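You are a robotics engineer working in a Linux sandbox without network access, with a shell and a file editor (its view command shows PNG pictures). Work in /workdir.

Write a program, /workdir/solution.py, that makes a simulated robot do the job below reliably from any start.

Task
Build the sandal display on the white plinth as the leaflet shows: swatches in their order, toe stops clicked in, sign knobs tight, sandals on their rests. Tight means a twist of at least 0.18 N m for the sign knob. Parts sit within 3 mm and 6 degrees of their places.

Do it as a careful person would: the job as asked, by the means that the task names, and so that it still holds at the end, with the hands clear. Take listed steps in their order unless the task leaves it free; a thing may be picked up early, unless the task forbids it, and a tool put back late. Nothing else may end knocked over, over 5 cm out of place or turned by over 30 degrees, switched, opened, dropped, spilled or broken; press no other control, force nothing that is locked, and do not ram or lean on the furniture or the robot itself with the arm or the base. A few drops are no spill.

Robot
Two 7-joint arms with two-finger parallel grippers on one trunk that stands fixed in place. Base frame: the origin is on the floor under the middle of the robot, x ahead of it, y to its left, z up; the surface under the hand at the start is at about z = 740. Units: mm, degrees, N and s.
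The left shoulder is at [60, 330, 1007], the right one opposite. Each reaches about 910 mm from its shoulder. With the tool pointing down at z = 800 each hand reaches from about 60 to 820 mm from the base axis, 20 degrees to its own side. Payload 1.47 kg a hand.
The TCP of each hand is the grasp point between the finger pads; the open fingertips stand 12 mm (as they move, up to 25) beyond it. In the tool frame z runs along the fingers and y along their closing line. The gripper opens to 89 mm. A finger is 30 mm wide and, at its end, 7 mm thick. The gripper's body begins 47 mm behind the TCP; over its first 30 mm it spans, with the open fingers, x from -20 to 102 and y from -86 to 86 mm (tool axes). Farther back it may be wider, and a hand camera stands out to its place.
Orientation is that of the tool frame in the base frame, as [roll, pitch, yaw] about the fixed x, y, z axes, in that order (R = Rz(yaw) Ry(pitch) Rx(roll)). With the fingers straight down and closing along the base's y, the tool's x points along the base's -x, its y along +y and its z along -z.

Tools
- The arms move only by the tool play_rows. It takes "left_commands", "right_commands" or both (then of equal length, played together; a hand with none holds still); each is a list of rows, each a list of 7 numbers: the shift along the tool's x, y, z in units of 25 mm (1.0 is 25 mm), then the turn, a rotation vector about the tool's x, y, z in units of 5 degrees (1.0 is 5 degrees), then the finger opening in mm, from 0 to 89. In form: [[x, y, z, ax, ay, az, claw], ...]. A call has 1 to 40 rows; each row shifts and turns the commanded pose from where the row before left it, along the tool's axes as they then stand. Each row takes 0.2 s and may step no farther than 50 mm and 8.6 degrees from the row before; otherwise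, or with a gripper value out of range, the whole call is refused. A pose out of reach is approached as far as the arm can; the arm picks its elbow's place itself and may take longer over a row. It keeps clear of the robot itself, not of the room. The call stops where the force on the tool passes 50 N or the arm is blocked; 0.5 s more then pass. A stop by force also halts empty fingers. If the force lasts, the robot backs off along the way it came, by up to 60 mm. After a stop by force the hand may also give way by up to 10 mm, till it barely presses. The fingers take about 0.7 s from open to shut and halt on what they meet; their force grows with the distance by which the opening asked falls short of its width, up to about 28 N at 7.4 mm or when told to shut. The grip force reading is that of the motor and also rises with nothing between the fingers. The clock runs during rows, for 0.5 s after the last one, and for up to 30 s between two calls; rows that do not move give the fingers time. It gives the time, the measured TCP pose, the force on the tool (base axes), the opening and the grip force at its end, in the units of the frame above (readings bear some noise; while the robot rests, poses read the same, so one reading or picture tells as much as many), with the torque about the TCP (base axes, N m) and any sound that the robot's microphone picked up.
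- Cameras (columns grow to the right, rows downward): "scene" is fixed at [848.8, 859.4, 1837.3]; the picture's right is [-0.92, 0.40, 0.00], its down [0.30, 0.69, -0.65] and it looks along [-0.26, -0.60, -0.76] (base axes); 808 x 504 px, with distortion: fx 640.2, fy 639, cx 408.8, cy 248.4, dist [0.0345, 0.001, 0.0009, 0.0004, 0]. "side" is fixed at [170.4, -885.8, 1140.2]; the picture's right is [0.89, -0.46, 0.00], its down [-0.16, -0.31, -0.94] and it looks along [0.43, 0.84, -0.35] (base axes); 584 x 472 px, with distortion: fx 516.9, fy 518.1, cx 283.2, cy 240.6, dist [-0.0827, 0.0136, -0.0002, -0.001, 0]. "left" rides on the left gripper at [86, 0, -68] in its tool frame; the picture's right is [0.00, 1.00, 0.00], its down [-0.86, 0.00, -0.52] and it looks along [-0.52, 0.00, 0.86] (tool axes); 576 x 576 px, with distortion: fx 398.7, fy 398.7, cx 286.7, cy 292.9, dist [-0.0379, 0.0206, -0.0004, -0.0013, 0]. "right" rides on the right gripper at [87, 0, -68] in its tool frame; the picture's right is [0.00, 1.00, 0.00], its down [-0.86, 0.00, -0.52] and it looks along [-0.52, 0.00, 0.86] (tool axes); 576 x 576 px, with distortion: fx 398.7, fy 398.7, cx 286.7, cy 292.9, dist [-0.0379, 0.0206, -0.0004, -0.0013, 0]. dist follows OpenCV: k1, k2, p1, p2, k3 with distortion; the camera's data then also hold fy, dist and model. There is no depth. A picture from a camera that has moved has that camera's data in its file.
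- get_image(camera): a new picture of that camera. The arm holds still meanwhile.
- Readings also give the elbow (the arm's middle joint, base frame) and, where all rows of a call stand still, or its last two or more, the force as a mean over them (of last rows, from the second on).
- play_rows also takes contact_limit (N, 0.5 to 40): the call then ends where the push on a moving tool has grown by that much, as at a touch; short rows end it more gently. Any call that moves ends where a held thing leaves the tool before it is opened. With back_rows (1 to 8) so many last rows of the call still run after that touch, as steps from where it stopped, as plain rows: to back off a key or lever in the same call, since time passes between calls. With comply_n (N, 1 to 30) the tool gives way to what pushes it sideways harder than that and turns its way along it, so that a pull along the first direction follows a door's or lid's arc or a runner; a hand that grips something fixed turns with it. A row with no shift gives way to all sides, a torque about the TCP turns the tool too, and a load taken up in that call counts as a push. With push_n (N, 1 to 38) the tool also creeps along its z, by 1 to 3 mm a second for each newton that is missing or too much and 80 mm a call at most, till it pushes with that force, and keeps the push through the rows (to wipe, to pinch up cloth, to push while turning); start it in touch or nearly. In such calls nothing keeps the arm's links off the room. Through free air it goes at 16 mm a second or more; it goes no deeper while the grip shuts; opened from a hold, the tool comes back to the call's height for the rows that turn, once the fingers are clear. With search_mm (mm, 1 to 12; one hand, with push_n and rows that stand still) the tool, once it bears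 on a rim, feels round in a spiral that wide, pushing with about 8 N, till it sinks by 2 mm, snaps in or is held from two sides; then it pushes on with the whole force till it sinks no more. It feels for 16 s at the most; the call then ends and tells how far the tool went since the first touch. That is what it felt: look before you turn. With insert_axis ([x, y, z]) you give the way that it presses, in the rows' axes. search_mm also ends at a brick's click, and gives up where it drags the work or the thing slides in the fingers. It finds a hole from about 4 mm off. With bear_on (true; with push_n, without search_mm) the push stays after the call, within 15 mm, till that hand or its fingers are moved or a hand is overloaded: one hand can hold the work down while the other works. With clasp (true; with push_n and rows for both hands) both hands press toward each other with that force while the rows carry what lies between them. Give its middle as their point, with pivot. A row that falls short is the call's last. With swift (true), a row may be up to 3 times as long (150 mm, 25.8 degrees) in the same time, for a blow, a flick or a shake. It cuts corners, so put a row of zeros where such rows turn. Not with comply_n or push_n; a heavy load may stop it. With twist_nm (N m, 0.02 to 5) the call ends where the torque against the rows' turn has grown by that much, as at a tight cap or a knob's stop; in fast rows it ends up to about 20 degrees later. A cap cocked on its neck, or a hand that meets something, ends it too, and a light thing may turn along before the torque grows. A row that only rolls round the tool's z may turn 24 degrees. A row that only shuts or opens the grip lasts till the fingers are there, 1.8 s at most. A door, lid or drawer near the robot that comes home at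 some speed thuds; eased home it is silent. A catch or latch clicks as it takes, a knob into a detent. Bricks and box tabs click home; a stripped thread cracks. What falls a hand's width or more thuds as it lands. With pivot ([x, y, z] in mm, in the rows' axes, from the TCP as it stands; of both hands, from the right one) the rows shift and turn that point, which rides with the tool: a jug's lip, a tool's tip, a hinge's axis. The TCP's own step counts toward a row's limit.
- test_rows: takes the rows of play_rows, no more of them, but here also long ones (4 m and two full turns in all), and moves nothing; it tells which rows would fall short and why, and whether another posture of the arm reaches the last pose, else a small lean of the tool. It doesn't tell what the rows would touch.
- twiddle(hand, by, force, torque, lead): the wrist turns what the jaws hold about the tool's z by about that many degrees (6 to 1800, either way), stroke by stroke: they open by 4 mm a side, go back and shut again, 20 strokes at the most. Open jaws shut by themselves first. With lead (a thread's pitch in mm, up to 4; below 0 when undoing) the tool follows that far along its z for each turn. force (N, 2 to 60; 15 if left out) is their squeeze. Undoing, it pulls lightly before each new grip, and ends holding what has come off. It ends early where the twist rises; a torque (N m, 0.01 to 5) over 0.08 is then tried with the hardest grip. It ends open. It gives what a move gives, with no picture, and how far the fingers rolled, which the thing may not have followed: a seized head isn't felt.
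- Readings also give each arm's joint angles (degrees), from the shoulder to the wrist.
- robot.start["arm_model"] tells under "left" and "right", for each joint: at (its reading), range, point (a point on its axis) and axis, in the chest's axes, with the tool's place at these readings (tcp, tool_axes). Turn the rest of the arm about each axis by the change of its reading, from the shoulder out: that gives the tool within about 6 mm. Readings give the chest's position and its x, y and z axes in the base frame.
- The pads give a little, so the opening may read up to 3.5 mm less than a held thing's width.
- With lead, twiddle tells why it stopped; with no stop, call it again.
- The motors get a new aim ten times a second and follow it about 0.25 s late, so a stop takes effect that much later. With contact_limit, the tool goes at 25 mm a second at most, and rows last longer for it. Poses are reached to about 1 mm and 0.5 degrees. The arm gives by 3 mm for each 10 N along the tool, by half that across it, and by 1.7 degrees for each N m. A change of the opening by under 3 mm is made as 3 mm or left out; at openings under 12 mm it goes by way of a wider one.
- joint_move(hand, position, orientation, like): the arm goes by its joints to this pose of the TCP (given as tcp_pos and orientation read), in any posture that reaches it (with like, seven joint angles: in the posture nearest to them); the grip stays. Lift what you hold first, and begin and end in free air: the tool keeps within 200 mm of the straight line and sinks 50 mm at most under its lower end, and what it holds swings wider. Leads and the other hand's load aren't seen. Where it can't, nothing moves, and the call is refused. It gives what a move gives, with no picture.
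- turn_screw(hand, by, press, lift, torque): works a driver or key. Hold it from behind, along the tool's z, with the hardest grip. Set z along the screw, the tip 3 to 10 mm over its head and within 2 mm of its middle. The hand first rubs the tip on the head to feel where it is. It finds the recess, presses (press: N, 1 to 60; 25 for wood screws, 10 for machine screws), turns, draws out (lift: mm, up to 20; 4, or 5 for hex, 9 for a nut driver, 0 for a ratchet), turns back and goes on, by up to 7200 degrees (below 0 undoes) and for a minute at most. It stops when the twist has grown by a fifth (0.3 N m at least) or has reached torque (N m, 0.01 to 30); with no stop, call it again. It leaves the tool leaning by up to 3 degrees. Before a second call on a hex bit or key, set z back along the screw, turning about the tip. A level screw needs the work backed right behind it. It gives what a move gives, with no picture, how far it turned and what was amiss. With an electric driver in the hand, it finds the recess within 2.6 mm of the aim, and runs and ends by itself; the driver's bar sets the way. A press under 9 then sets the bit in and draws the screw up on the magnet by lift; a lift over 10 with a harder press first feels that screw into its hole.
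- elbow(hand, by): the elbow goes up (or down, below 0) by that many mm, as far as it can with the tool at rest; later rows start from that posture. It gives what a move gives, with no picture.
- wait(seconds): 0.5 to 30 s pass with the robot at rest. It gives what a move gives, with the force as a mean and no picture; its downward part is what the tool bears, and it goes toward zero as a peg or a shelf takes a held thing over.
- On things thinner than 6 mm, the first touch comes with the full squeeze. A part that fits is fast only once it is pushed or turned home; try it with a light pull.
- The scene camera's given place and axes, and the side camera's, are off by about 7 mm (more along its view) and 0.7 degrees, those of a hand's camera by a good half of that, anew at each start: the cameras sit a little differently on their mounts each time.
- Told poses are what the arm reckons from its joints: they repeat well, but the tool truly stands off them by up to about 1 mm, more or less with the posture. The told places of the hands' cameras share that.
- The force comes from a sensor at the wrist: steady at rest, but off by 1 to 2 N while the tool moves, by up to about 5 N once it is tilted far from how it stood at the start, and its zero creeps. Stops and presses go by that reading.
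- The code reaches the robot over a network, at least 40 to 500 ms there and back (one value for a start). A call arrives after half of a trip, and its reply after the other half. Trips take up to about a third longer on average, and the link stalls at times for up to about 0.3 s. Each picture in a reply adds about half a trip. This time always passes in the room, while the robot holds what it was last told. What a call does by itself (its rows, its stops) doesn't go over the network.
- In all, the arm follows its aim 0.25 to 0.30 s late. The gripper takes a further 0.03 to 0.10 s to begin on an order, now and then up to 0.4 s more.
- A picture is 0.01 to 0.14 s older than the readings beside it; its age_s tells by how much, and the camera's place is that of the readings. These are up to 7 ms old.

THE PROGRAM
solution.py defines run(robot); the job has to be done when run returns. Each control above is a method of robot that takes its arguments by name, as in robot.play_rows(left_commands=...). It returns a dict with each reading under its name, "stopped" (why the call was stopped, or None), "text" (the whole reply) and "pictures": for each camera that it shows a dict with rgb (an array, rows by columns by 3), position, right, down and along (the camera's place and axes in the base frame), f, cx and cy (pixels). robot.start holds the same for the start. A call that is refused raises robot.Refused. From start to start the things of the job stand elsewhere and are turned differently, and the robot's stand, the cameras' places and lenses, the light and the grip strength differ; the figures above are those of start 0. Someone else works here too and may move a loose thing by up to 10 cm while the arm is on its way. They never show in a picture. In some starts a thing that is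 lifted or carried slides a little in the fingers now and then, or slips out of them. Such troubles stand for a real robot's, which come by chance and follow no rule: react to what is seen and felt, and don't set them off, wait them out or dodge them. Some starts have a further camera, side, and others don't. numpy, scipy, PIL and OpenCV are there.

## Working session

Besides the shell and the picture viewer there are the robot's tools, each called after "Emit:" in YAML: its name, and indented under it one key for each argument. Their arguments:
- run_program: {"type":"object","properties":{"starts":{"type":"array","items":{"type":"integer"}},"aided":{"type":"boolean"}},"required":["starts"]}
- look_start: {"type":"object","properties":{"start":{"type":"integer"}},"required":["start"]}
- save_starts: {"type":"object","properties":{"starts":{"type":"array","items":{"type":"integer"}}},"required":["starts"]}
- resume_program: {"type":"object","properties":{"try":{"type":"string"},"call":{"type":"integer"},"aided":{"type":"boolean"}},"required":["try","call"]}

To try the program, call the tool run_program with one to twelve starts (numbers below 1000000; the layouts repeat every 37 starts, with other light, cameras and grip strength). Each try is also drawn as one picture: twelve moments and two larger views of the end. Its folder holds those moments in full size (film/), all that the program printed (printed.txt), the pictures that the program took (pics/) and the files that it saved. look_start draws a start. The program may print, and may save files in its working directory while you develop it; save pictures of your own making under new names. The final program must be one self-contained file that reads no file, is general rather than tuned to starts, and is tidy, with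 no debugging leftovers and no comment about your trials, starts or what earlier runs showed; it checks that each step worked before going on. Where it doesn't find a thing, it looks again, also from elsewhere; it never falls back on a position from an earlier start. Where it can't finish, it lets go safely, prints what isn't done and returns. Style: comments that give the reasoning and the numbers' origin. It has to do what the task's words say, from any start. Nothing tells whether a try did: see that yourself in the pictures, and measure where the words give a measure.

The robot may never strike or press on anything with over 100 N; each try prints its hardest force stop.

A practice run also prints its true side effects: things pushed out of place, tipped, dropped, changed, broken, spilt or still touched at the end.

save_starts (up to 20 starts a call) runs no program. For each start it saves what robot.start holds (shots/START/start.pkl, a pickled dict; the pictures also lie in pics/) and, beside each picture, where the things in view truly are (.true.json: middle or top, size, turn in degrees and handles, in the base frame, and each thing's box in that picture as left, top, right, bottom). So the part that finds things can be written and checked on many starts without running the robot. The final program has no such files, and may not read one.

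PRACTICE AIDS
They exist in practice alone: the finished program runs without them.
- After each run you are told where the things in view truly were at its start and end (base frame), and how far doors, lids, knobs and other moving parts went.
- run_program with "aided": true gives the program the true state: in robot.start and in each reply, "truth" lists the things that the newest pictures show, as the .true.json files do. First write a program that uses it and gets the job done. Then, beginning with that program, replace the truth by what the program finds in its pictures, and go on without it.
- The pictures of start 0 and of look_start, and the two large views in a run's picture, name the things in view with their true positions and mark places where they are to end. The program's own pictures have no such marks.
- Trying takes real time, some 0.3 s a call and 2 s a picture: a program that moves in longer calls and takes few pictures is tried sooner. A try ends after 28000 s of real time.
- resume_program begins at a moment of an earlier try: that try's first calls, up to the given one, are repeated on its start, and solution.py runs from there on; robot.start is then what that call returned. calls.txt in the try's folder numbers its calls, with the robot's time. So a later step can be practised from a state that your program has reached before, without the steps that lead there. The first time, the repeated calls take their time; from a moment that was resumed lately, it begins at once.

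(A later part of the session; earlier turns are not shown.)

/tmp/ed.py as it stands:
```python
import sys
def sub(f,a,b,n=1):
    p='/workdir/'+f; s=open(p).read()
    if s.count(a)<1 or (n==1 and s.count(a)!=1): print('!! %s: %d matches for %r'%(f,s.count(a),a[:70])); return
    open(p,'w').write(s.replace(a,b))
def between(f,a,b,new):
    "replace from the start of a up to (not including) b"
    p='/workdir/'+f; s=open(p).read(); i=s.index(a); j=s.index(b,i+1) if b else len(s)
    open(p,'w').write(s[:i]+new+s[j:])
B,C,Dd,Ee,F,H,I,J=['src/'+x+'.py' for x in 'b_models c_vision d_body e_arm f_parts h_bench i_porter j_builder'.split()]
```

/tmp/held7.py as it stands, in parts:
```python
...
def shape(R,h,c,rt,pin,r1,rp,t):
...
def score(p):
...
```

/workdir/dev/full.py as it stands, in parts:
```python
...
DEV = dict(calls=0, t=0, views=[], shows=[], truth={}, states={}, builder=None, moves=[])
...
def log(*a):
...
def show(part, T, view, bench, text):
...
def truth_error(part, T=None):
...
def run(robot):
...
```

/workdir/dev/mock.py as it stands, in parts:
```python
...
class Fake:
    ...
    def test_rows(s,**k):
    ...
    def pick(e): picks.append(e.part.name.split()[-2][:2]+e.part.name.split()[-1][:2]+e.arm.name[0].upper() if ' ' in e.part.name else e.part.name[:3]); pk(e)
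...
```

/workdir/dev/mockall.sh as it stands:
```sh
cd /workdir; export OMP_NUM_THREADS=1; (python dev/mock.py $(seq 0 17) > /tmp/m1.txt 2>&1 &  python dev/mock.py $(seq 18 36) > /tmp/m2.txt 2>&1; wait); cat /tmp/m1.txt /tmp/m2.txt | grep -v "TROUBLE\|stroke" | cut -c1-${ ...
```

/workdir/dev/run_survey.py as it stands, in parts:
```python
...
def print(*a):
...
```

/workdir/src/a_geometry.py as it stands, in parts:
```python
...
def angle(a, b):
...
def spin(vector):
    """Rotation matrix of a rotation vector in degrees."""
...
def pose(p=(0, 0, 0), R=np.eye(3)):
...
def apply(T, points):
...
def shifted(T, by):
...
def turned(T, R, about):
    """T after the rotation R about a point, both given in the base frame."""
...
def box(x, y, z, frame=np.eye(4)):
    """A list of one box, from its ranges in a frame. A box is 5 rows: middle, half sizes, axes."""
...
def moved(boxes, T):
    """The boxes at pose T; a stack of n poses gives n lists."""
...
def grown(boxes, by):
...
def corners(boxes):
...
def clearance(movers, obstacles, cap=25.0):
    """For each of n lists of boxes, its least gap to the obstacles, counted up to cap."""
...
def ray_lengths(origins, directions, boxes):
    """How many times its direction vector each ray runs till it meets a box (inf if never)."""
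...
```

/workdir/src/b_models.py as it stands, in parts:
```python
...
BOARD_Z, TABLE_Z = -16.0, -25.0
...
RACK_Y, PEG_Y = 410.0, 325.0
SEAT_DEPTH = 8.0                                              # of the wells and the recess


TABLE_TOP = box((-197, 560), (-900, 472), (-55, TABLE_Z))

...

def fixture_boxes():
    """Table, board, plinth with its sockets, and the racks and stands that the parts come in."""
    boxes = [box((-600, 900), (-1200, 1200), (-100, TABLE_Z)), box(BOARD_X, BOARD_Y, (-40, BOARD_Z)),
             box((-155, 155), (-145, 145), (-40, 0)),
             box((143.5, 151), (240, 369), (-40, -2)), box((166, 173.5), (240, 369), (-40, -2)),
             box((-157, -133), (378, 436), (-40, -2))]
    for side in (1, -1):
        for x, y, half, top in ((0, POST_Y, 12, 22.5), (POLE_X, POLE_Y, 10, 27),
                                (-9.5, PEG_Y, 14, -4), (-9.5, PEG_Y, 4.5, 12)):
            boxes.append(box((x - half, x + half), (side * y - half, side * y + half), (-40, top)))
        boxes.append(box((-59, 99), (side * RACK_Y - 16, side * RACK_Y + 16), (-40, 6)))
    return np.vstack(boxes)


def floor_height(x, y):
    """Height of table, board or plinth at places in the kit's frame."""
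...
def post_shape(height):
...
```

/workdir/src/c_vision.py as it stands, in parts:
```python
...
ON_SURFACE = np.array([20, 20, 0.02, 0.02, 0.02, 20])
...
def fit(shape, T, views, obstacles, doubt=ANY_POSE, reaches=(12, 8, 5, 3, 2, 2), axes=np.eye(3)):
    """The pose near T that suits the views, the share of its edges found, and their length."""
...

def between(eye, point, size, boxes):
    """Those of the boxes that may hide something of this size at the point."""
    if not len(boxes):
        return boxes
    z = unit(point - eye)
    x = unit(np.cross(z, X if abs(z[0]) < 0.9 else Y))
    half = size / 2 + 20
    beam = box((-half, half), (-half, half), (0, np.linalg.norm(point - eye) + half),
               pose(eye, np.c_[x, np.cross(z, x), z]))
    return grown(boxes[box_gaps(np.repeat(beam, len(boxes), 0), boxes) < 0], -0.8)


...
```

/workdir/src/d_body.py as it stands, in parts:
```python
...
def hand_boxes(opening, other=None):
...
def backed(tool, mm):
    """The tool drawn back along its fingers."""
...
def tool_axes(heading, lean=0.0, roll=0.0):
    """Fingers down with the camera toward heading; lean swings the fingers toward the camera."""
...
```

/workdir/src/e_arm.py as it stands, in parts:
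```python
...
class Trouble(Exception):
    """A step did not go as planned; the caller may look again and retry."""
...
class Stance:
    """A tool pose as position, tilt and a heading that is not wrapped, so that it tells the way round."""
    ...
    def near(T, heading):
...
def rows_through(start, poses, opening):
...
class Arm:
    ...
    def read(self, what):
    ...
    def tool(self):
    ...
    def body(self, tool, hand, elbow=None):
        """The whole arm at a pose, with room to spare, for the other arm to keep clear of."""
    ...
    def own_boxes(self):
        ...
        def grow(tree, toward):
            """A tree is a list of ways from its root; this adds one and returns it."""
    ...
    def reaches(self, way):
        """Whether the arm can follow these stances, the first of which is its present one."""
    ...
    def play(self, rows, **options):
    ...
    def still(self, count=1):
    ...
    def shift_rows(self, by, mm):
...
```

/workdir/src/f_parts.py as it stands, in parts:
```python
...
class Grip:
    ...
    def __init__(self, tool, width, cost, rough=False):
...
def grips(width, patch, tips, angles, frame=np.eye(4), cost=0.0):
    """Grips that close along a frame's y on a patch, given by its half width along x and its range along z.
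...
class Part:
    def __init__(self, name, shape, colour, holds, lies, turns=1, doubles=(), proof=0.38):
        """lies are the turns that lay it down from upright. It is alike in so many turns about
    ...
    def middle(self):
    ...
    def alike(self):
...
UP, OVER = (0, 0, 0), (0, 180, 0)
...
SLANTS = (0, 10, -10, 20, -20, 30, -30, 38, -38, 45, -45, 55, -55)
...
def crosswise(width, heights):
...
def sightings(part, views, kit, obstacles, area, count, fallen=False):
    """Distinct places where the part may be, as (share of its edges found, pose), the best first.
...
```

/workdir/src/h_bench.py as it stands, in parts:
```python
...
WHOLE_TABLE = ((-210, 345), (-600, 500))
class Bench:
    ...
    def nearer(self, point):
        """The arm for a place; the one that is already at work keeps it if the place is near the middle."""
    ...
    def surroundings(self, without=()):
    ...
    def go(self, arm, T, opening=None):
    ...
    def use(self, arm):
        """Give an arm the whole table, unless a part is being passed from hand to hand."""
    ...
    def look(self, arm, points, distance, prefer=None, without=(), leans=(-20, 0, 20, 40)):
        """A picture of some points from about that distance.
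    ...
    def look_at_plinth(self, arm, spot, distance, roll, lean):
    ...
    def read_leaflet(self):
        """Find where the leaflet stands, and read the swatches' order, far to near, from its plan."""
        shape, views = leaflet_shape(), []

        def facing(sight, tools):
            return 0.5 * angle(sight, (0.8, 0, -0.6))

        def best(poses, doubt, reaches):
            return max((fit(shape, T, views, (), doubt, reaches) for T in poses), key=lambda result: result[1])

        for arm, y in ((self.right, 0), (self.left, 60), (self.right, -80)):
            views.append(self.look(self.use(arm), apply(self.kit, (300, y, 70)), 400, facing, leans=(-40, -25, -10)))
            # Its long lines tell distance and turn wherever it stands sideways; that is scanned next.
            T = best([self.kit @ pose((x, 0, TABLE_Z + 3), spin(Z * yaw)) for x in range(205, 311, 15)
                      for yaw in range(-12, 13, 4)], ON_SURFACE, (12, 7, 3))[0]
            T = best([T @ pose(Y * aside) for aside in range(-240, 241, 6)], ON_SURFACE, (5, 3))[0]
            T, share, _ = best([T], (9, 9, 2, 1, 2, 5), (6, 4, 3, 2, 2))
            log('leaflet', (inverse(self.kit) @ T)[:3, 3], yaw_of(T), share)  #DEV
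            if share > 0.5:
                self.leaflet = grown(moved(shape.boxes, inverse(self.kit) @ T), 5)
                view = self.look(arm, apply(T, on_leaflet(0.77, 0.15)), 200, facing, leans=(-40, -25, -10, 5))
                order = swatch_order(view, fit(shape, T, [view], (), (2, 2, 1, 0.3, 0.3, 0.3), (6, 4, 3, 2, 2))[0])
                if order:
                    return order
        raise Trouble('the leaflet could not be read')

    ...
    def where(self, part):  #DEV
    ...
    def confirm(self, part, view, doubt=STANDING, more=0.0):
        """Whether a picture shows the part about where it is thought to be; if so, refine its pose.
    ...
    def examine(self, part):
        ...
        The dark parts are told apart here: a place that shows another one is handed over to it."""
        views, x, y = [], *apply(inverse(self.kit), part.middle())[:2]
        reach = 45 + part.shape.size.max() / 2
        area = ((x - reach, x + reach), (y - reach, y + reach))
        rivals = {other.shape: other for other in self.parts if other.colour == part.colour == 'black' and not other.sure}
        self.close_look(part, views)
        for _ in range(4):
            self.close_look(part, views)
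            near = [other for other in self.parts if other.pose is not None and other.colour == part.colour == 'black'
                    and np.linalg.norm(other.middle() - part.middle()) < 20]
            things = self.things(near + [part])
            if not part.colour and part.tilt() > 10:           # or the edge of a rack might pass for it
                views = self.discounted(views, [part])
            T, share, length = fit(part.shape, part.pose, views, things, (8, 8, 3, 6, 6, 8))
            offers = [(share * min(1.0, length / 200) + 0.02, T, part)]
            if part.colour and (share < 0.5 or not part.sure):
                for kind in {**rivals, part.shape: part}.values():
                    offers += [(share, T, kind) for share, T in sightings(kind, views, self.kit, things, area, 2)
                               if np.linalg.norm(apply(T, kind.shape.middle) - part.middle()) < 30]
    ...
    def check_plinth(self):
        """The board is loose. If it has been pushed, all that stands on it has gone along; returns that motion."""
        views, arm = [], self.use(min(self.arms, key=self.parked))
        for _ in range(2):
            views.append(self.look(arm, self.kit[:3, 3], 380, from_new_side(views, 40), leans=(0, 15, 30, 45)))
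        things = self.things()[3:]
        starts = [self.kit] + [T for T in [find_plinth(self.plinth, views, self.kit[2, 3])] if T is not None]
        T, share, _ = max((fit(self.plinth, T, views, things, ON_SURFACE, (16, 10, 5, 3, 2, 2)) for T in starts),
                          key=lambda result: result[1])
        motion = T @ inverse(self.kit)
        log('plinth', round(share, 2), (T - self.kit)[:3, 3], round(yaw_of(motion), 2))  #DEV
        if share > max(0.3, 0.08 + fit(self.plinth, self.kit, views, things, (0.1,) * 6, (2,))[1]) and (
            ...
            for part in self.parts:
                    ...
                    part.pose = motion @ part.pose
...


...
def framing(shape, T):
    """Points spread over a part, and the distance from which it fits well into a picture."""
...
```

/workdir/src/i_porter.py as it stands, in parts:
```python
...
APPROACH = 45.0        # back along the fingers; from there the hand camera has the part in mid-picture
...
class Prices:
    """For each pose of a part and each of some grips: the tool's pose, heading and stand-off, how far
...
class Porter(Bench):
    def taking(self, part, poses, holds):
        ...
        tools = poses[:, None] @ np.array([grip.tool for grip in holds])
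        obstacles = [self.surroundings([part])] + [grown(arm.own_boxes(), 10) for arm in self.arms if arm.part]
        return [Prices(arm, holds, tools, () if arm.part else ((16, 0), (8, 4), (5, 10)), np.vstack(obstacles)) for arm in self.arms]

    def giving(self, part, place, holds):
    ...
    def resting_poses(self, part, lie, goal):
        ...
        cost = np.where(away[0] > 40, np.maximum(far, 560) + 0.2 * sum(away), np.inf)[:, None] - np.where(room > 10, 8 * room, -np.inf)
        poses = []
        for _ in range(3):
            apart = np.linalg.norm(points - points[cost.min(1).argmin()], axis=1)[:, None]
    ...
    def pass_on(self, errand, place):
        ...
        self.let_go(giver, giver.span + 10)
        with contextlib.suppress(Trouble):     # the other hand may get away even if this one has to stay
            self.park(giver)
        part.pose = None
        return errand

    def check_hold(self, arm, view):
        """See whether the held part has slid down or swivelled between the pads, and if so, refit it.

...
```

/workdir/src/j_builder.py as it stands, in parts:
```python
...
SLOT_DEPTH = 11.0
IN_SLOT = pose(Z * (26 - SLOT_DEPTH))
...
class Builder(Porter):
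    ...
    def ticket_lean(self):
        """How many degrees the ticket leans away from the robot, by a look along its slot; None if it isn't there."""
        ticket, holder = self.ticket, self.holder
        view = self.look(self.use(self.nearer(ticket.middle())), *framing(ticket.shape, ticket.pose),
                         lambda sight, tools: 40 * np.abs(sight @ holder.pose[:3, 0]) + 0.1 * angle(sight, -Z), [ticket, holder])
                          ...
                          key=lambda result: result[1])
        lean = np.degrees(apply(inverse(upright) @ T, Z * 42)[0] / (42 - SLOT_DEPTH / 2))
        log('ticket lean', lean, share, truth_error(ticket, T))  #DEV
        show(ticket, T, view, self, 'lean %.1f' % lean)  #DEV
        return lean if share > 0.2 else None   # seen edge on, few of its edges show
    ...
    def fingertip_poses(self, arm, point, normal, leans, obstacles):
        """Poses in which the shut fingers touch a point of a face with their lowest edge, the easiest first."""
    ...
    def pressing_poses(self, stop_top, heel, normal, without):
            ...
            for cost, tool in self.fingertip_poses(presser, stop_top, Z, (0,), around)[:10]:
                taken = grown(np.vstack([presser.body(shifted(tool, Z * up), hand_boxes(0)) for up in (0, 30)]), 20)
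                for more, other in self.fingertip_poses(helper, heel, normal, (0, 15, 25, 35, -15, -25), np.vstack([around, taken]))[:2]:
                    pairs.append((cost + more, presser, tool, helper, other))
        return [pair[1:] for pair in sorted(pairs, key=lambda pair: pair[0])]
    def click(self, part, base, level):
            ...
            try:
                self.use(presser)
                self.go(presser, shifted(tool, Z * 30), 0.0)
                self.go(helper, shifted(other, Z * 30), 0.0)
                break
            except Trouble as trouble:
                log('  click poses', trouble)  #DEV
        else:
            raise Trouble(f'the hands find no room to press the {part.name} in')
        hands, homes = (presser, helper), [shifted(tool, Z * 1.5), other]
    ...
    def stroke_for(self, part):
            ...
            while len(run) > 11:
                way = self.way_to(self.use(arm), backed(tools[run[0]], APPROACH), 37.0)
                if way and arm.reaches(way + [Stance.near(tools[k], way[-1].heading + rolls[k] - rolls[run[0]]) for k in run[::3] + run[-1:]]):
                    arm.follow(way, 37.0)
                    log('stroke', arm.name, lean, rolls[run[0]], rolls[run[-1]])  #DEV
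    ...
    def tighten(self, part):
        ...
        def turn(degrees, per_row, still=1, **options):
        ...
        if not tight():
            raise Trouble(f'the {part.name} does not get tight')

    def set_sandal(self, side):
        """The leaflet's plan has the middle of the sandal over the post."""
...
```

```bash
cd /workdir; grep -n -B3 "#DEV$" src/*.py | grep -A1 ":\s*$\|:$" | grep -v "^--" | grep -B1 DEV | head -40; echo; grep -n '' src/*.py | grep -v '#DEV$' | awk '{l=$0; sub(/^[^:]*:[0-9]*:/,"",l); if (length(l)>120) print}'
```

```text
src/i_porter.py-158-        if lift is None or arm.room(passed, hand_boxes(grip.width + 8), obstacles)[0].min() < 1.5:
src/i_porter.py:159:            log('  no lift or passage', lift)  #DEV
--
src/i_porter.py-352-            if shown > max(1.5 if sunk > 0 else 3, abs(sunk) / 2.3):
src/i_porter.py:353:                log('  SLID', shown)  #DEV
--
src/i_porter.py-437-            if slid > 1:
src/i_porter.py:438:                log('  slid by touch', slid)  #DEV
--
src/i_porter.py-518-                except Trouble:
src/i_porter.py:519:                    log('could not put back')  #DEV
src/i_porter.py-542-            except Trouble as trouble:
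src/i_porter.py:543:                log('TROUBLE', trouble)  #DEV
src/j_builder.py-167-            except Trouble as trouble:
src/j_builder.py:168:                log('  click poses', trouble)  #DEV
--
src/j_builder.py-187-            if self.link.snaps > snaps or forces[0] > 39:
src/j_builder.py:188:                log('  press', np.round(forces, 1), [(arm.tool() - home)[:3, 3] for arm, home in zip(hands, homes)], self.link.snaps - snaps, presser.width())  #DEV

src/c_vision.py:74:        to_table, to_leaflet, to_above = (ray_lengths(self.eye, rays, solid) for solid in (table, leaflet, grown(table, (15, 15, 50))))
src/c_vision.py:77:        ends = corners(np.vstack([boxes, table]))[:, [(a, a | bit) for a in range(8) for bit in (1, 2, 4) if not a & bit]]
src/e_arm.py:54:        return pose(self.p + t * (other.p - self.p), spin(self.tilt + t * (other.tilt - self.tilt)) @ tool_axes(headings))
src/e_arm.py:97:        return pose(self.read('tcp_pos'), Rotation.from_euler('xyz', self.read('orientation'), degrees=True).as_matrix())
src/e_arm.py:214:            first = grow(own, near + dice.normal((0, 0, 30, 0, 0, 0), (70, 70, 50, 60, 35, 35)) * dice.uniform(0.4, 1.6))
src/e_arm.py:233:            reply = self.link.robot.test_rows(**{f'{self.name}_commands': rows_through(self.tool(), poses, self.opening)})
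src/e_arm.py:340:        return self.play(self.still(4), push_n=newtons, insert_axis=(self.tool()[:3, :3].T @ direction).tolist(), **options)
src/f_parts.py:35:    return [grip for turn in (0, 180) for grip in grips(width, patch, tips, angles, frame @ pose(R=spin(Z * turn)), cost)]
src/f_parts.py:122:ALL_ROUND = SLANTS + (180,) + tuple(sign * turn for turn in (5, 15, 70, 90, 102, 112, 125, 135, 145) for sign in (1, -1))
src/f_parts.py:187:    return Part(name, post_shape(height), None, holds + crosswise(16, (5, height / 2, height - 5)), [(0, 90, 0)], 4, [OVER])
src/f_parts.py:264:                found.append((score[i, j], pose(points[i, j], kit[:3, :3] @ spin(Z * yaw) @ lie) @ pose(-part.shape.middle)))
src/f_parts.py:285:        low, high = np.moveaxis(np.sort((toward * along[:, None]).sum(-1) / (along ** 2).sum(1)[:, None], axis=-1), -1, 0)
src/f_parts.py:380:            if share > 0.15 and sum(np.linalg.norm(apply(other, part.shape.middle) - point) < 15 for _, other in kept) < each:
src/h_bench.py:184:            own += [self.look_at_plinth(arm, (x, 110 * arm.side, 0), 190, roll, 10) for x, roll in ((110, 60), (-100, -60))]
src/h_bench.py:219:        for x, y, slant in ((-130, 370, (0.15, -0.1)), (-40, 330, (-0.3, 0.35)), (70, 340, (0.35, 0.3)), (170, 330, (0, -0.1))):
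src/h_bench.py:257:            offers += [(share, T, shape) for share, T in sightings(alike[0], views, self.kit, things, WHOLE_TABLE, count)]
src/h_bench.py:312:        rivals = {other.shape: other for other in self.parts if other.colour == part.colour == 'black' and not other.sure}
src/i_porter.py:22:    def __init__(self, poses, depth=0.0, base=None, wobbly=False, yields=False, fine=False, settles=np.eye(4), lean=5.5):
src/i_porter.py:110:        return [Prices(arm, holds, tools, () if arm.part else ((16, 0), (8, 4), (5, 10)), np.vstack(obstacles)) for arm in self.arms]
src/i_porter.py:157:        passed = np.array([shifted(pick, (way[-1].p - pick[:3, 3]) / 2), shifted(put, above / 2), backed(put, APPROACH / 2)])
src/i_porter.py:187:        flat = (floor_height(x[:, None, None] + rim[..., 0], y[:, None, None] + rim[..., 1]) == floor[:, None, None]).all(2)
src/i_porter.py:189:        hollows = moved(np.vstack([box((-140, 75), (108, 136), (0, 6)), box((-145, -119), (-140, -88), (0, 6))]), self.kit)
src/i_porter.py:192:                                  for heights, obstacles in (((30, 110), around), ((4, 30), np.vstack([around[3:], hollows])))))
src/i_porter.py:196:        cost = np.where(away[0] > 40, np.maximum(far, 560) + 0.2 * sum(away), np.inf)[:, None] - np.where(room > 10, 8 * room, -np.inf)
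src/i_porter.py:203:        return np.reshape(poses, (-1, 4, 4)) @ pose(Z * (5 * (lie[2, 2] < 0.5) - body[:, 2].min()), lie) @ pose(-part.shape.middle)
src/i_porter.py:343:        free, share, length = fit(part.shape, before, [view], (), (0.3, 0.3, 4, 0.3, 3, 0.3), (24, 16, 10, 5, 3, 2, 2), axes)
src/i_porter.py:375:        T, share, _ = max((fit(part.shape, T, views, things, (5, 5, 8, 6, 6, 3), (20, 12, 8, 5, 3, 2, 2)) for T in starts),
src/i_porter.py:492:        T, share, _ = fit(base.shape, base.pose, [view], self.things([base]), (0.2, 0.5, 1, 0.5, 3, 1), (16, 10, 5, 3, 2, 2))
src/j_builder.py:50:            racked += [(self.posts[side], pose((20, side * RACK_Y, -14))), (self.poles[side], pose((75, side * RACK_Y, -14))),
src/j_builder.py:95:                         lambda sight, tools: 40 * np.abs(sight @ holder.pose[:3, 0]) + 0.1 * angle(sight, -Z), [ticket, holder])
src/j_builder.py:98:        starts = [turned(upright, spin(upright[:3, 1] * lean), apply(upright, Z * SLOT_DEPTH / 2)) for lean in (0, 3.5, -3.5, 7, -7)]
src/j_builder.py:99:        T, share, _ = max((fit(ticket.shape, T, [view], things, (0.4, 1.5, 0.2, 0.2, 1.5, 0.5), (5, 3, 2, 2)) for T in starts),
src/j_builder.py:141:        gaps, strain = np.transpose([arm.room(shifted(tools, Z * up), hand_boxes(0), obstacles) for up in (8, APPROACH)], (1, 0, 2))
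src/j_builder.py:152:                for more, other in self.fingertip_poses(helper, heel, normal, (0, 15, 25, 35, -15, -25), np.vstack([around, taken]))[:2]:
src/j_builder.py:179:            rows = {f'{arm.name}_commands': arm.shift_rows(by, np.linalg.norm(by) / count * 1.001)[:count] + arm.still(2)
src/j_builder.py:238:        for lean, arm in itertools.product((0, 10, 20, 30, 38), sorted(self.arms, key=lambda a: abs(a.shoulder[1] - foot[1]))):
src/j_builder.py:248:                if way and arm.reaches(way + [Stance.near(tools[k], way[-1].heading + rolls[k] - rolls[run[0]]) for k in run[::3] + run[-1:]]):
```

```bash
cd /workdir; cat > /tmp/e.py <<'EOF'
exec(open('/tmp/ed.py').read())
sub(C,"""        to_table, to_leaflet, to_above = (ray_lengths(self.eye, rays, solid) for solid in (table, leaflet, grown(table, (15, 15, 50))))
""","""        to_table, to_leaflet, to_above = (ray_lengths(self.eye, rays, solid)
                                          for solid in (table, leaflet, grown(table, (15, 15, 50))))
""")
sub(C,"""        ends = corners(np.vstack([boxes, table]))[:, [(a, a | bit) for a in range(8) for bit in (1, 2, 4) if not a & bit]]
""","""        neighbours = [(a, a | bit) for a in range(8) for bit in (1, 2, 4) if not a & bit]
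        ends = corners(np.vstack([boxes, table]))[:, neighbours]
""")
sub(Ee,"""        return pose(self.p + t * (other.p - self.p), spin(self.tilt + t * (other.tilt - self.tilt)) @ tool_axes(headings))
""","""        tilts = self.tilt + t * (other.tilt - self.tilt)
        return pose(self.p + t * (other.p - self.p), spin(tilts) @ tool_axes(headings))
""")
sub(Ee,"""        return pose(self.read('tcp_pos'), Rotation.from_euler('xyz', self.read('orientation'), degrees=True).as_matrix())
""","""        turn = Rotation.from_euler('xyz', self.read('orientation'), degrees=True)
        return pose(self.read('tcp_pos'), turn.as_matrix())
""")
sub(Ee,"""            first = grow(own, near + dice.normal((0, 0, 30, 0, 0, 0), (70, 70, 50, 60, 35, 35)) * dice.uniform(0.4, 1.6))
""","""            leap = dice.normal((0, 0, 30, 0, 0, 0), (70, 70, 50, 60, 35, 35)) * dice.uniform(0.4, 1.6)
            first = grow(own, near + leap)
""")
sub(Ee,"""        try:
            reply = self.link.robot.test_rows(**{f'{self.name}_commands': rows_through(self.tool(), poses, self.opening)})
""","""        rows = rows_through(self.tool(), poses, self.opening)
        try:
            reply = self.link.robot.test_rows(**{f'{self.name}_commands': rows})
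""")
sub(Ee,"""        return self.play(self.still(4), push_n=newtons, insert_axis=(self.tool()[:3, :3].T @ direction).tolist(), **options)
""","""        axis = self.tool()[:3, :3].T @ direction
        return self.play(self.still(4), push_n=newtons, insert_axis=axis.tolist(), **options)
""")
sub(F,"""    return [grip for turn in (0, 180) for grip in grips(width, patch, tips, angles, frame @ pose(R=spin(Z * turn)), cost)]
""","""    return [grip for turn in (0, 180)
            for grip in grips(width, patch, tips, angles, frame @ pose(R=spin(Z * turn)), cost)]
""")
sub(F,"""ALL_ROUND = SLANTS + (180,) + tuple(sign * turn for turn in (5, 15, 70, 90, 102, 112, 125, 135, 145) for sign in (1, -1))
""","""ALL_ROUND = SLANTS + (180,) + tuple(way * turn for turn in (5, 15, 70, 90, 102, 112, 125, 135, 145) for way in (1, -1))
""")
sub(F,"""    return Part(name, post_shape(height), None, holds + crosswise(16, (5, height / 2, height - 5)), [(0, 90, 0)], 4, [OVER])
""","""    holds += crosswise(16, (5, height / 2, height - 5))
    return Part(name, post_shape(height), None, holds, [(0, 90, 0)], 4, [OVER])
""")
sub(F,"""                found.append((score[i, j], pose(points[i, j], kit[:3, :3] @ spin(Z * yaw) @ lie) @ pose(-part.shape.middle)))
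""","""                at_middle = pose(points[i, j], kit[:3, :3] @ spin(Z * yaw) @ lie)
                found.append((score[i, j], at_middle @ pose(-part.shape.middle)))
""")
sub(F,"""        low, high = np.moveaxis(np.sort((toward * along[:, None]).sum(-1) / (along ** 2).sum(1)[:, None], axis=-1), -1, 0)
""","""        shares = (toward * along[:, None]).sum(-1) / (along ** 2).sum(1)[:, None]
        low, high = shares.min(-1), shares.max(-1)
""")
sub(F,"""            if share > 0.15 and sum(np.linalg.norm(apply(other, part.shape.middle) - point) < 15 for _, other in kept) < each:
""","""            there = sum(np.linalg.norm(apply(other, part.shape.middle) - point) < 15 for _, other in kept)
            if share > 0.15 and there < each:
""")
sub(H,"""            own += [self.look_at_plinth(arm, (x, 110 * arm.side, 0), 190, roll, 10) for x, roll in ((110, 60), (-100, -60))]
""","""            own += [self.look_at_plinth(arm, (x, 110 * arm.side, 0), 190, roll, 10)
                    for x, roll in ((110, 60), (-100, -60))]
""")
sub(H,"""        for x, y, slant in ((-130, 370, (0.15, -0.1)), (-40, 330, (-0.3, 0.35)), (70, 340, (0.35, 0.3)), (170, 330, (0, -0.1))):
""","""        for x, y, slant in ((-130, 370, (0.15, -0.1)), (-40, 330, (-0.3, 0.35)),
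                            (70, 340, (0.35, 0.3)), (170, 330, (0, -0.1))):
""")
sub(H,"""            offers += [(share, T, shape) for share, T in sightings(alike[0], views, self.kit, things, WHOLE_TABLE, count)]
""","""            seen = sightings(alike[0], views, self.kit, things, WHOLE_TABLE, count)
            offers += [(share, T, shape) for share, T in seen]
""")
sub(H,"""        rivals = {other.shape: other for other in self.parts if other.colour == part.colour == 'black' and not other.sure}
""","""        dark = [other for other in self.parts if other.colour == part.colour == 'black']
        rivals = {other.shape: other for other in dark if not other.sure}
""")
sub(H,"""            near = [other for other in self.parts if other.pose is not None and other.colour == part.colour == 'black'
                    and np.linalg.norm(other.middle() - part.middle()) < 20]
""","""            near = [other for other in dark
                    if other.pose is not None and np.linalg.norm(other.middle() - part.middle()) < 20]
""")
sub(I,"""    def __init__(self, poses, depth=0.0, base=None, wobbly=False, yields=False, fine=False, settles=np.eye(4), lean=5.5):
""","""    def __init__(self, poses, depth=0.0, base=None, wobbly=False, yields=False, fine=False,
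                 settles=np.eye(4), lean=5.5):
""")
sub(I,"""        obstacles = [self.surroundings([part])] + [grown(arm.own_boxes(), 10) for arm in self.arms if arm.part]
        return [Prices(arm, holds, tools, () if arm.part else ((16, 0), (8, 4), (5, 10)), np.vstack(obstacles)) for arm in self.arms]
""","""        holding = [grown(arm.own_boxes(), 10) for arm in self.arms if arm.part]
        obstacles, slacks = np.vstack([self.surroundings([part])] + holding), ((16, 0), (8, 4), (5, 10))
        return [Prices(arm, holds, tools, () if arm.part else slacks, obstacles) for arm in self.arms]
""")
sub(I,"""        passed = np.array([shifted(pick, (way[-1].p - pick[:3, 3]) / 2), shifted(put, above / 2), backed(put, APPROACH / 2)])
""","""        passed = np.array([shifted(pick, (way[-1].p - pick[:3, 3]) / 2),
                           shifted(put, above / 2), backed(put, APPROACH / 2)])
""")
between(I,"        flat = (floor_height(x[:, None, None]","        poses = []\n        for _ in range(3):","""        under_rim = floor_height(x[:, None, None] + rim[..., 0], y[:, None, None] + rim[..., 1])
        flat, spots = (under_rim == floor[:, None, None]).all(2), self.kit @ pose(np.c_[x, y, floor][:, None], turns)
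        # Room is wanted above for the hand, and lower down from the row of wells and from the recess.
        hollows = np.vstack([box((-140, 75), (108, 136), (0, 6)), box((-145, -119), (-140, -88), (0, 6))])
        around, room = self.surroundings([part]), np.zeros(flat.shape)
        layers = ((30, 110), around), ((4, 30), np.vstack([around[FLOORS:], moved(hollows, self.kit)]))
        room[flat] = np.minimum(*(clearance(moved(box((-long, long), (-wide, wide), heights), spots[flat]), obstacles)
                                  for heights, obstacles in layers))
        points, ends = spots[:, 0, :3, 3], (part.middle(), goal[:3, 3])
        far = np.max([np.linalg.norm(points - self.arms[int(end[1] < 0)].shoulder, axis=1) for end in ends], axis=0)
        away = [np.linalg.norm(points - end, axis=1) for end in ends]
        cost = (np.where(away[0] > 40, np.maximum(far, 560) + 0.2 * sum(away), np.inf)[:, None]
                - np.where(room > 10, 8 * room, -np.inf))
""")
sub(I,"""        return np.reshape(poses, (-1, 4, 4)) @ pose(Z * (5 * (lie[2, 2] < 0.5) - body[:, 2].min()), lie) @ pose(-part.shape.middle)
""","""        height = 5 * (lie[2, 2] < 0.5) - body[:, 2].min()
        return np.reshape(poses, (-1, 4, 4)) @ pose(Z * height, lie) @ pose(-part.shape.middle)
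""")
sub(B,"""def fixture_boxes():
""","""FLOORS = 3                                                    # the first fixtures: table, board and plinth


def fixture_boxes():
""")
sub(H,"things = self.things()[3:]","things = self.things()[FLOORS:]")
sub(B,"""SEAT_DEPTH = 8.0                                              # of the wells and the recess


TABLE_TOP""","""SEAT_DEPTH = 8.0                                              # of the wells and the recess
TABLE_TOP""")
sub(I,"""        free, share, length = fit(part.shape, before, [view], (), (0.3, 0.3, 4, 0.3, 3, 0.3), (24, 16, 10, 5, 3, 2, 2), axes)
""","""        sliding = (0.3, 0.3, 4, 0.3, 3, 0.3)
        free, share, length = fit(part.shape, before, [view], (), sliding, (24, 16, 10, 5, 3, 2, 2), axes)
""")
sub(I,"""        T, share, _ = max((fit(part.shape, T, views, things, (5, 5, 8, 6, 6, 3), (20, 12, 8, 5, 3, 2, 2)) for T in starts),
                          key=lambda result: result[1])
""","""        T, share, _ = best_fit(part.shape, starts, views, things, (5, 5, 8, 6, 6, 3), (20, 12, 8, 5, 3, 2, 2))
""")
sub(C,"""def between(eye, point, size, boxes):
""","""def best_fit(shape, starts, *arguments):
    return max((fit(shape, T, *arguments) for T in starts), key=lambda result: result[1])


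def between(eye, point, size, boxes):
""")
sub(H,"""        def best(poses, doubt, reaches):
            return max((fit(shape, T, views, (), doubt, reaches) for T in poses), key=lambda result: result[1])

""","")
sub(H,"""            T = best([self.kit @ pose((x, 0, TABLE_Z + 3), spin(Z * yaw)) for x in range(205, 311, 15)
                      for yaw in range(-12, 13, 4)], ON_SURFACE, (12, 7, 3))[0]
            T = best([T @ pose(Y * aside) for aside in range(-240, 241, 6)], ON_SURFACE, (5, 3))[0]
            T, share, _ = best([T], (9, 9, 2, 1, 2, 5), (6, 4, 3, 2, 2))
""","""            starts = [self.kit @ pose((x, 0, TABLE_Z + 3), spin(Z * yaw))
                      for x in range(205, 311, 15) for yaw in range(-12, 13, 4)]
            T = best_fit(shape, starts, views, (), ON_SURFACE, (12, 7, 3))[0]
            starts = [T @ pose(Y * aside) for aside in range(-240, 241, 6)]
            T = best_fit(shape, starts, views, (), ON_SURFACE, (5, 3))[0]
            T, share, _ = fit(shape, T, views, (), (9, 9, 2, 1, 2, 5), (6, 4, 3, 2, 2))
""")
sub(H,"""        T, share, _ = max((fit(self.plinth, T, views, things, ON_SURFACE, (16, 10, 5, 3, 2, 2)) for T in starts),
                          key=lambda result: result[1])
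""","""        T, share, _ = best_fit(self.plinth, starts, views, things, ON_SURFACE, (16, 10, 5, 3, 2, 2))
""")
sub(I,"""        T, share, _ = fit(base.shape, base.pose, [view], self.things([base]), (0.2, 0.5, 1, 0.5, 3, 1), (16, 10, 5, 3, 2, 2))
""","""        nodding = (0.2, 0.5, 1, 0.5, 3, 1)
        T, share, _ = fit(base.shape, base.pose, [view], self.things([base]), nodding, (16, 10, 5, 3, 2, 2))
""")
sub(J,"""            racked += [(self.posts[side], pose((20, side * RACK_Y, -14))), (self.poles[side], pose((75, side * RACK_Y, -14))),
""","""            racked += [(self.posts[side], pose((20, side * RACK_Y, -14))),
                       (self.poles[side], pose((75, side * RACK_Y, -14))),
""")
between(J,"        ticket, holder = self.ticket, self.holder\n","        lean = np.degrees(apply(","""        card, base = self.ticket, self.holder

        def edge_on(sight, tools):
            return 40 * np.abs(sight @ base.pose[:3, 0]) + 0.1 * angle(sight, -Z)

        view = self.look(self.use(self.nearer(card.middle())), *framing(card.shape, card.pose), edge_on, [card, base])
        self.confirm(base, view, base.play)
        upright, things = base.pose @ IN_SLOT, self.things([card])
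        pivot = apply(upright, Z * SLOT_DEPTH / 2)
        starts = [turned(upright, spin(upright[:3, 1] * lean), pivot) for lean in (0, 3.5, -3.5, 7, -7)]
        T, share, _ = best_fit(card.shape, starts, [view], things, (0.4, 1.5, 0.2, 0.2, 1.5, 0.5), (5, 3, 2, 2))
""")
sub(J,"truth_error(ticket, T))  #DEV","truth_error(card, T))  #DEV")
sub(J,"show(ticket, T, view, self, 'lean","show(card, T, view, self, 'lean")
sub(J,"""        gaps, strain = np.transpose([arm.room(shifted(tools, Z * up), hand_boxes(0), obstacles) for up in (8, APPROACH)], (1, 0, 2))
""","""        gaps, strain = np.stack([arm.room(shifted(tools, Z * up), hand_boxes(0), obstacles)
                                 for up in (8, APPROACH)], axis=1)
""")
sub(J,"""                taken = grown(np.vstack([presser.body(shifted(tool, Z * up), hand_boxes(0)) for up in (0, 30)]), 20)
                for more, other in self.fingertip_poses(helper, heel, normal, (0, 15, 25, 35, -15, -25), np.vstack([around, taken]))[:2]:
""","""                taken = [grown(presser.body(shifted(tool, Z * up), hand_boxes(0)), 20) for up in (0, 30)]
                obstacles = np.vstack([around] + taken)
                for more, other in self.fingertip_poses(helper, heel, normal, (0, 15, 25, 35, -15, -25), obstacles)[:2]:
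""")
sub(J,"""            rows = {f'{arm.name}_commands': arm.shift_rows(by, np.linalg.norm(by) / count * 1.001)[:count] + arm.still(2)
""","""            rows = {f'{arm.name}_commands': arm.shift_rows(by / count, np.inf) * count + arm.still(2)
""")
sub(J,"""        for lean, arm in itertools.product((0, 10, 20, 30, 38), sorted(self.arms, key=lambda a: abs(a.shoulder[1] - foot[1]))):
""","""        arms = sorted(self.arms, key=lambda arm: abs(arm.shoulder[1] - foot[1]))
        for lean, arm in itertools.product((0, 10, 20, 30, 38), arms):
""")
sub(J,"""                if way and arm.reaches(way + [Stance.near(tools[k], way[-1].heading + rolls[k] - rolls[run[0]]) for k in run[::3] + run[-1:]]):
""","""                if way and arm.reaches(way + [Stance.near(tools[k], way[-1].heading + rolls[k] - rolls[run[0]])
                                              for k in run[::3] + run[-1:]]):
""")
sub(J,"""            try:
                self.use(presser)
                self.go(presser, shifted(tool, Z * 30), 0.0)
                self.go(helper, shifted(other, Z * 30), 0.0)
                break
            except Trouble as trouble:
                log('  click poses', trouble)  #DEV
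""","""            with contextlib.suppress(Trouble):
                self.use(presser)
                self.go(presser, shifted(tool, Z * 30), 0.0)
                self.go(helper, shifted(other, Z * 30), 0.0)
                break
            log('  click poses', 'failed')  #DEV
""")
sub(I,"""                try:
                    self.use(arm)
""","""                with contextlib.suppress(Trouble):
                    self.use(arm)
""")
sub(I,"""                except Trouble:
                    log('could not put back')  #DEV
""","""                log('could not put back') if arm.part else 0  #DEV
""")
sub(I,"""                log('TROUBLE', trouble)  #DEV
""","""                print(f'Setback: {trouble}.')
                log('TROUBLE', trouble)  #DEV
""")
sub(J,"""            raise Trouble(f'the {part.name} does not get tight')
""","""            raise Trouble(f'the {part.name} does not get tight')
        print(f'The {part.name} is tight, at {np.mean(felt[-2:]):.2f} N m after {total / 360:.1f} turns.')
""")
EOF
python /tmp/e.py; ./mk.sh;  grep -n '' src/*.py | grep -v '#DEV$' | awk '{l=$0; sub(/^[^:]*:[0-9]*:/,"",l); if (length(l)>120) print}'; cat /tmp/m1.txt /tmp/m2.txt | grep -v stroke | cut -c1-150
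```

```text
2959 solution.py
0 [545.  -5.] cpu 27 t 656 calls 396 21 blswR reswR grswR blswR yeswR yeswR tihoR tic shpoL lopoR shreL shreR tostL tostR sipoL sipoR sig siknL siknL 
18 [545.  -5.] cpu 43 t 685 calls 414 22 blswR reswR grswR blswR yeswR yeswR yeswR tihoR tic shpoL lopoR shreL shreR tostL tostR sipoL sipoR sig siknL
19 [ 595. -105.] cpu 17 t 640 calls 375 20 blswR reswR grswR blswR yeswR tihoR tic shpoL lopoR shreR shreR tostL tostR sipoL sipoR sig siknL siknR les
```

```bash
cd /workdir; cat > dev/unused.py <<'EOF'
import ast,re,collections,builtins,symtable
src=open('/workdir/solution.py').read(); tree=ast.parse(src)
loads=collections.Counter()
for n in ast.walk(tree):
    if isinstance(n,ast.Name) and isinstance(n.ctx,ast.Load): loads[n.id]+=1
    if isinstance(n,ast.Attribute) and isinstance(n.ctx,ast.Load): loads[n.attr]+=1
for n in ast.walk(tree):
    if isinstance(n,(ast.FunctionDef,ast.ClassDef)) and not loads[n.name] and not n.name.startswith('__'): print('unused def',n.name)
    if isinstance(n,ast.Attribute) and isinstance(n.ctx,ast.Store) and not loads[n.attr]: print('unused attr',n.attr,n.lineno)
    if isinstance(n,ast.Name) and isinstance(n.ctx,ast.Store) and not loads[n.id] and n.id!='_': print('unused name',n.id,n.lineno)
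    if isinstance(n,ast.FunctionDef):
        used={x.id for x in ast.walk(n) if isinstance(x,ast.Name) and isinstance(x.ctx,ast.Load)}
        for x in ast.walk(n):
            if isinstance(x,ast.Name) and isinstance(x.ctx,ast.Store) and x.id not in used and x.id!='_': print('unused local',n.name,x.id,x.lineno)
        for a in n.args.args:
            if a.arg not in used and a.arg!='self': print('unused arg',n.name,a.arg)
top=symtable.symtable(src,'s','exec'); defined={s.get_name() for s in top.get_symbols() if s.is_assigned() or s.is_imported()}|set(dir(builtins))
def walk(t):
    for s in t.get_symbols():
        if s.is_global() and s.get_name() not in defined: print('undefined',s.get_name(),t.get_name())
    for c in t.get_children(): walk(c)
walk(top)
EOF
python dev/unused.py; grep -n "DEV\|log(\|truth" solution.py | grep -v "np.log(" | head; cat /tmp/m1.txt /tmp/m2.txt | grep -v stroke | cut -c1-150; head -20 dev/lib.py
```

```text
unused arg prefer tools
unused arg facing tools
unused arg side_on tools
unused arg edge_on tools
544:    """The kit's colours lie well apart in u = log(r/g) and w = log(g/b), whatever the exposure.
0 [545.  -5.] cpu 27 t 656 calls 396 21 blswR reswR grswR blswR yeswR yeswR tihoR tic shpoL lopoR shreL shreR tostL tostR sipoL sipoR sig siknL siknL 
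18 [545.  -5.] cpu 43 t 685 calls 414 22 blswR reswR grswR blswR yeswR yeswR yeswR tihoR tic shpoL lopoR shreL shreR tostL tostR sipoL sipoR sig siknL
19 [ 595. -105.] cpu 17 t 640 calls 375 20 blswR reswR grswR blswR yeswR tihoR tic shpoL lopoR shreR shreR tostL tostR sipoL sipoR sig siknL siknR les
"the program's modules, for offline tests"
import glob,json,pickle,sys,os
for f in sorted(glob.glob('/workdir/src/[a-y]_*.py')): exec(compile(open(f).read(),f,'exec'))
np.set_printoptions(suppress=True,precision=2,linewidth=200)
def save(name,rgb): cv2.imwrite('/workdir/v/'+name,np.ascontiguousarray(rgb[...,::-1]))
def sheet(ims,n):
    h=max(i.shape[0] for i in ims); w=max(i.shape[1] for i in ims)
    ims=[np.pad(i,((0,h-i.shape[0]),(0,w-i.shape[1]),(0,0))) for i in ims]
    while len(ims)%n: ims.append(np.zeros_like(ims[0]))
    return np.vstack([np.hstack(ims[i:i+n]) for i in range(0,len(ims),n)])
def label(im,t):
    im=np.ascontiguousarray(im); cv2.putText(im,str(t),(3,14),0,0.45,(255,0,255),1); return im
def old_view(png,opening=89,seat=None):
    c=json.load(open(png[:-4]+'.json')); c['rgb']=cv2.imread(png)[...,::-1].copy()
    cam=pose(c['position'],np.array([c['right'],c['down'],c['along']]).T)
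    return View(c,cam@inverse(CAMERA),opening,seat or Seat())
def overlay(shape,T,view,obst=(),size=400,pad=12,gamma=0.7,dots=True,mask=False):
    "crop round the model with its visible edge points"
    m=Match(shape,T,view,grown(obst,-0.8) if len(obst) else obst,2)
    uv=view.project(apply(T,shape.vertices)); c=(uv.min(0)+uv.max(0))/2; r=min(np.ptp(uv,axis=0).max()/2+pad,300); s=size/(2*r)
```

```bash
cd /workdir; pkill -f dev/mock.py; sleep 1; timeout 575 bash dev/mockall.sh 130 | tail -70
```

```text
(no output)
```

```bash
cd /workdir; cat /tmp/m1.txt /tmp/m2.txt | grep -v stroke | cut -c1-130; pgrep -af mock.py
```

```text
0 [545.  -5.] cpu 27 t 656 calls 396 21 blswR reswR grswR blswR yeswR yeswR tihoR tic shpoL lopoR shreL shreR tostL tostR sipoL si
Setback: no grip brings the ticket holder to its place.
    TROUBLE no grip brings the ticket holder to its place
Setback: no grip brings the ticket holder to its place.
    TROUBLE no grip brings the ticket holder to its place
Setback: no grip brings the ticket holder to its place.
    TROUBLE no grip brings the ticket holder to its place
Setback: no grip brings the ticket holder to its place.
    TROUBLE no grip brings the ticket holder to its place
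Setback: no grip brings the ticket holder to its place.
    TROUBLE no grip brings the ticket holder to its place
Setback: no grip brings the ticket holder to its place.
    TROUBLE no grip brings the ticket holder to its place
   FAILED ticket holder no grip brings the ticket holder to its place
Setback: no grip brings the right sign knob to its place.
    TROUBLE no grip brings the right sign knob to its place
Setback: no grip brings the right sign knob to its place.
    TROUBLE no grip brings the right sign knob to its place
Setback: no grip brings the right sign knob to its place.
    TROUBLE no grip brings the right sign knob to its place
Setback: no grip brings the right sign knob to its place.
    TROUBLE no grip brings the right sign knob to its place
Setback: no grip brings the right sign knob to its place.
    TROUBLE no grip brings the right sign knob to its place
Setback: no grip brings the right sign knob to its place.
    TROUBLE no grip brings the right sign knob to its place
   FAILED right sign knob no grip brings the right sign knob to its place
1 [545. -55.] cpu 220 t 634 calls 372 20 blswR reswR reswR reswR grswR blswR yeswR tic shpoL lopoR shreL shreR tostL tostR sipoL s
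2 [445.  45.] cpu 52 t 677 calls 407 22 blswR blswR blswR reswR grswR blswR yeswR tihoR tic shpoL lopoL shreL shreL tostL tostR si
3 [495.  -5.] cpu 27 t 654 calls 390 21 blswR reswR grswR blswR yeswR tihoR tihoR tic shpoL lopoR shreL shreR tostL tostR sipoL si
4 [495.  95.] cpu 46 t 678 calls 404 22 blswR reswR grswR blswR blswR blswR yeswR tihoR tic shpoL lopoL shreL shreL tostL tostL si
5 [445.  45.] cpu 63 t 703 calls 429 24 blswR blswR blswR reswR grswR blswR blswR blswR yeswR tihoR tic shpoL lopoL shreL shreL to
6 [595.  -5.] cpu 39 t 704 calls 411 22 blswR reswR grswR blswR blswL blswL yeswR tihoR tic shpoL lopoR shreL shreR tostL tostR si
7 [495.  45.] cpu 80 t 759 calls 453 26 blswR reswR reswR reswR grswR grswR blswR blswR blswR yeswR tihoR tihoR tic shpoL lopoL sh
18 [545.  -5.] cpu 54 t 685 calls 414 22 blswR reswR grswR blswR yeswR yeswR yeswR tihoR tic shpoL lopoR shreL shreR tostL tostR s
19 [ 595. -105.] cpu 18 t 640 calls 375 20 blswR reswR grswR blswR yeswR tihoR tic shpoL lopoR shreR shreR tostL tostR sipoL sipoR
20 [545. -55.] cpu 27 t 671 calls 388 21 blswR reswR grswR blswR yeswR tihoR tihoR tic shpoL lopoR shreL shreR tostL tostR sipoL s
21 [495.  45.] cpu 50 t 649 calls 391 22 blswR reswR grswR blswR blswR blswR yeswR tihoR tic shpoL lopoL shreL shreL tostL tostR s
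22 [445.  95.] cpu 19 t 589 calls 352 20 blswR reswR grswR blswR yeswR tihoL tic shpoL lopoL shreL shreL tostL tostL sipoL sipoL s
23 [ 595. -105.] cpu 37 t 684 calls 404 22 blswR reswR grswR grswR grswR blswR yeswR tihoR tic shpoL lopoR shreR shreR tostL tostR
24 [545.  -5.] cpu 28 t 651 calls 394 21 blswR reswR grswR blswR yeswR tihoR tihoR tic shpoL lopoR shreL shreR tostL tostR sipoL s
25 [545.  95.] cpu 28 t 646 calls 381 21 blswR reswR grswR blswR yeswL tihoR tihoR tic shpoL lopoL shreL shreL tostL tostR sipoL s
26 [595.  45.] cpu 31 t 678 calls 398 22 blswR reswR reswL grswR grswR blswR yeswR tihoR tic shpoL lopoR shreL shreR tostL tostR s
27 [495.  45.] cpu 51 t 702 calls 412 23 blswR reswR reswR reswR grswR blswR yeswR tihoR tihoR tic shpoL lopoL shreL shreL tostL t
28 [545. -55.] cpu 16 t 649 calls 377 20 blswR reswR grswR blswR yeswR tihoR tic shpoL lopoR shreL shreR tostL tostR sipoL sipoR s
29 [545. -55.] cpu 17 t 620 calls 369 20 blswR reswR grswR blswR yeswR tihoR tic shpoL lopoR shreL shreR tostL tostR sipoL sipoR s
30 [595.  45.] cpu 35 t 687 calls 401 22 blswR reswR grswR blswR blswR yeswR tihoR tihoR tic shpoL lopoR shreL shreR tostL tostR s
31 [ 545. -105.] cpu 60 t 733 calls 431 24 blswR reswR grswR grswL grswL blswR blswR yeswR tihoR tihoR tic shpoR lopoR shreR shreR
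32 [595.  45.] cpu 78 t 817 calls 476 26 blswR blswL blswL reswR reswL grswR blswR blswR yeswR tihoR tihoR tihoR tic shpoL lopoR s
```

```bash
cd /workdir; pgrep -af mock.py; ./mk.sh dev; ls runs | tail -3; python - <<'EOF'
used=[0,4,7,13,18,20,27,28,32,36,54,68,118,126,131,140,148,149,150,151,153,156,157,158,160,161,164,167,191,196,199,200,202,206,215,216,220,223,224,226,229,235,245,254,255,257,270,272,277,281,283,284,285,293,294]
import collections
c=collections.Counter(n%37 for n in used); print([(k,c[k]) for k in range(37)])
EOF
```

```text
3088 solution.py
034_start272
035_start272
036_start281
[(0, 2), (1, 2), (2, 2), (3, 1), (4, 2), (5, 1), (6, 1), (7, 3), (8, 1), (9, 1), (10, 1), (11, 2), (12, 1), (13, 4), (14, 1), (15, 2), (16, 1), (17, 2), (18, 2), (19, 1), (20, 2), (21, 1), (22, 1), (23, 1), (24, 1), (25, 1), (26, 1), (27, 1), (28, 1), (29, 1), (30, 1), (31, 2), (32, 2), (33, 1), (34, 1), (35, 3), (36, 1)]
```

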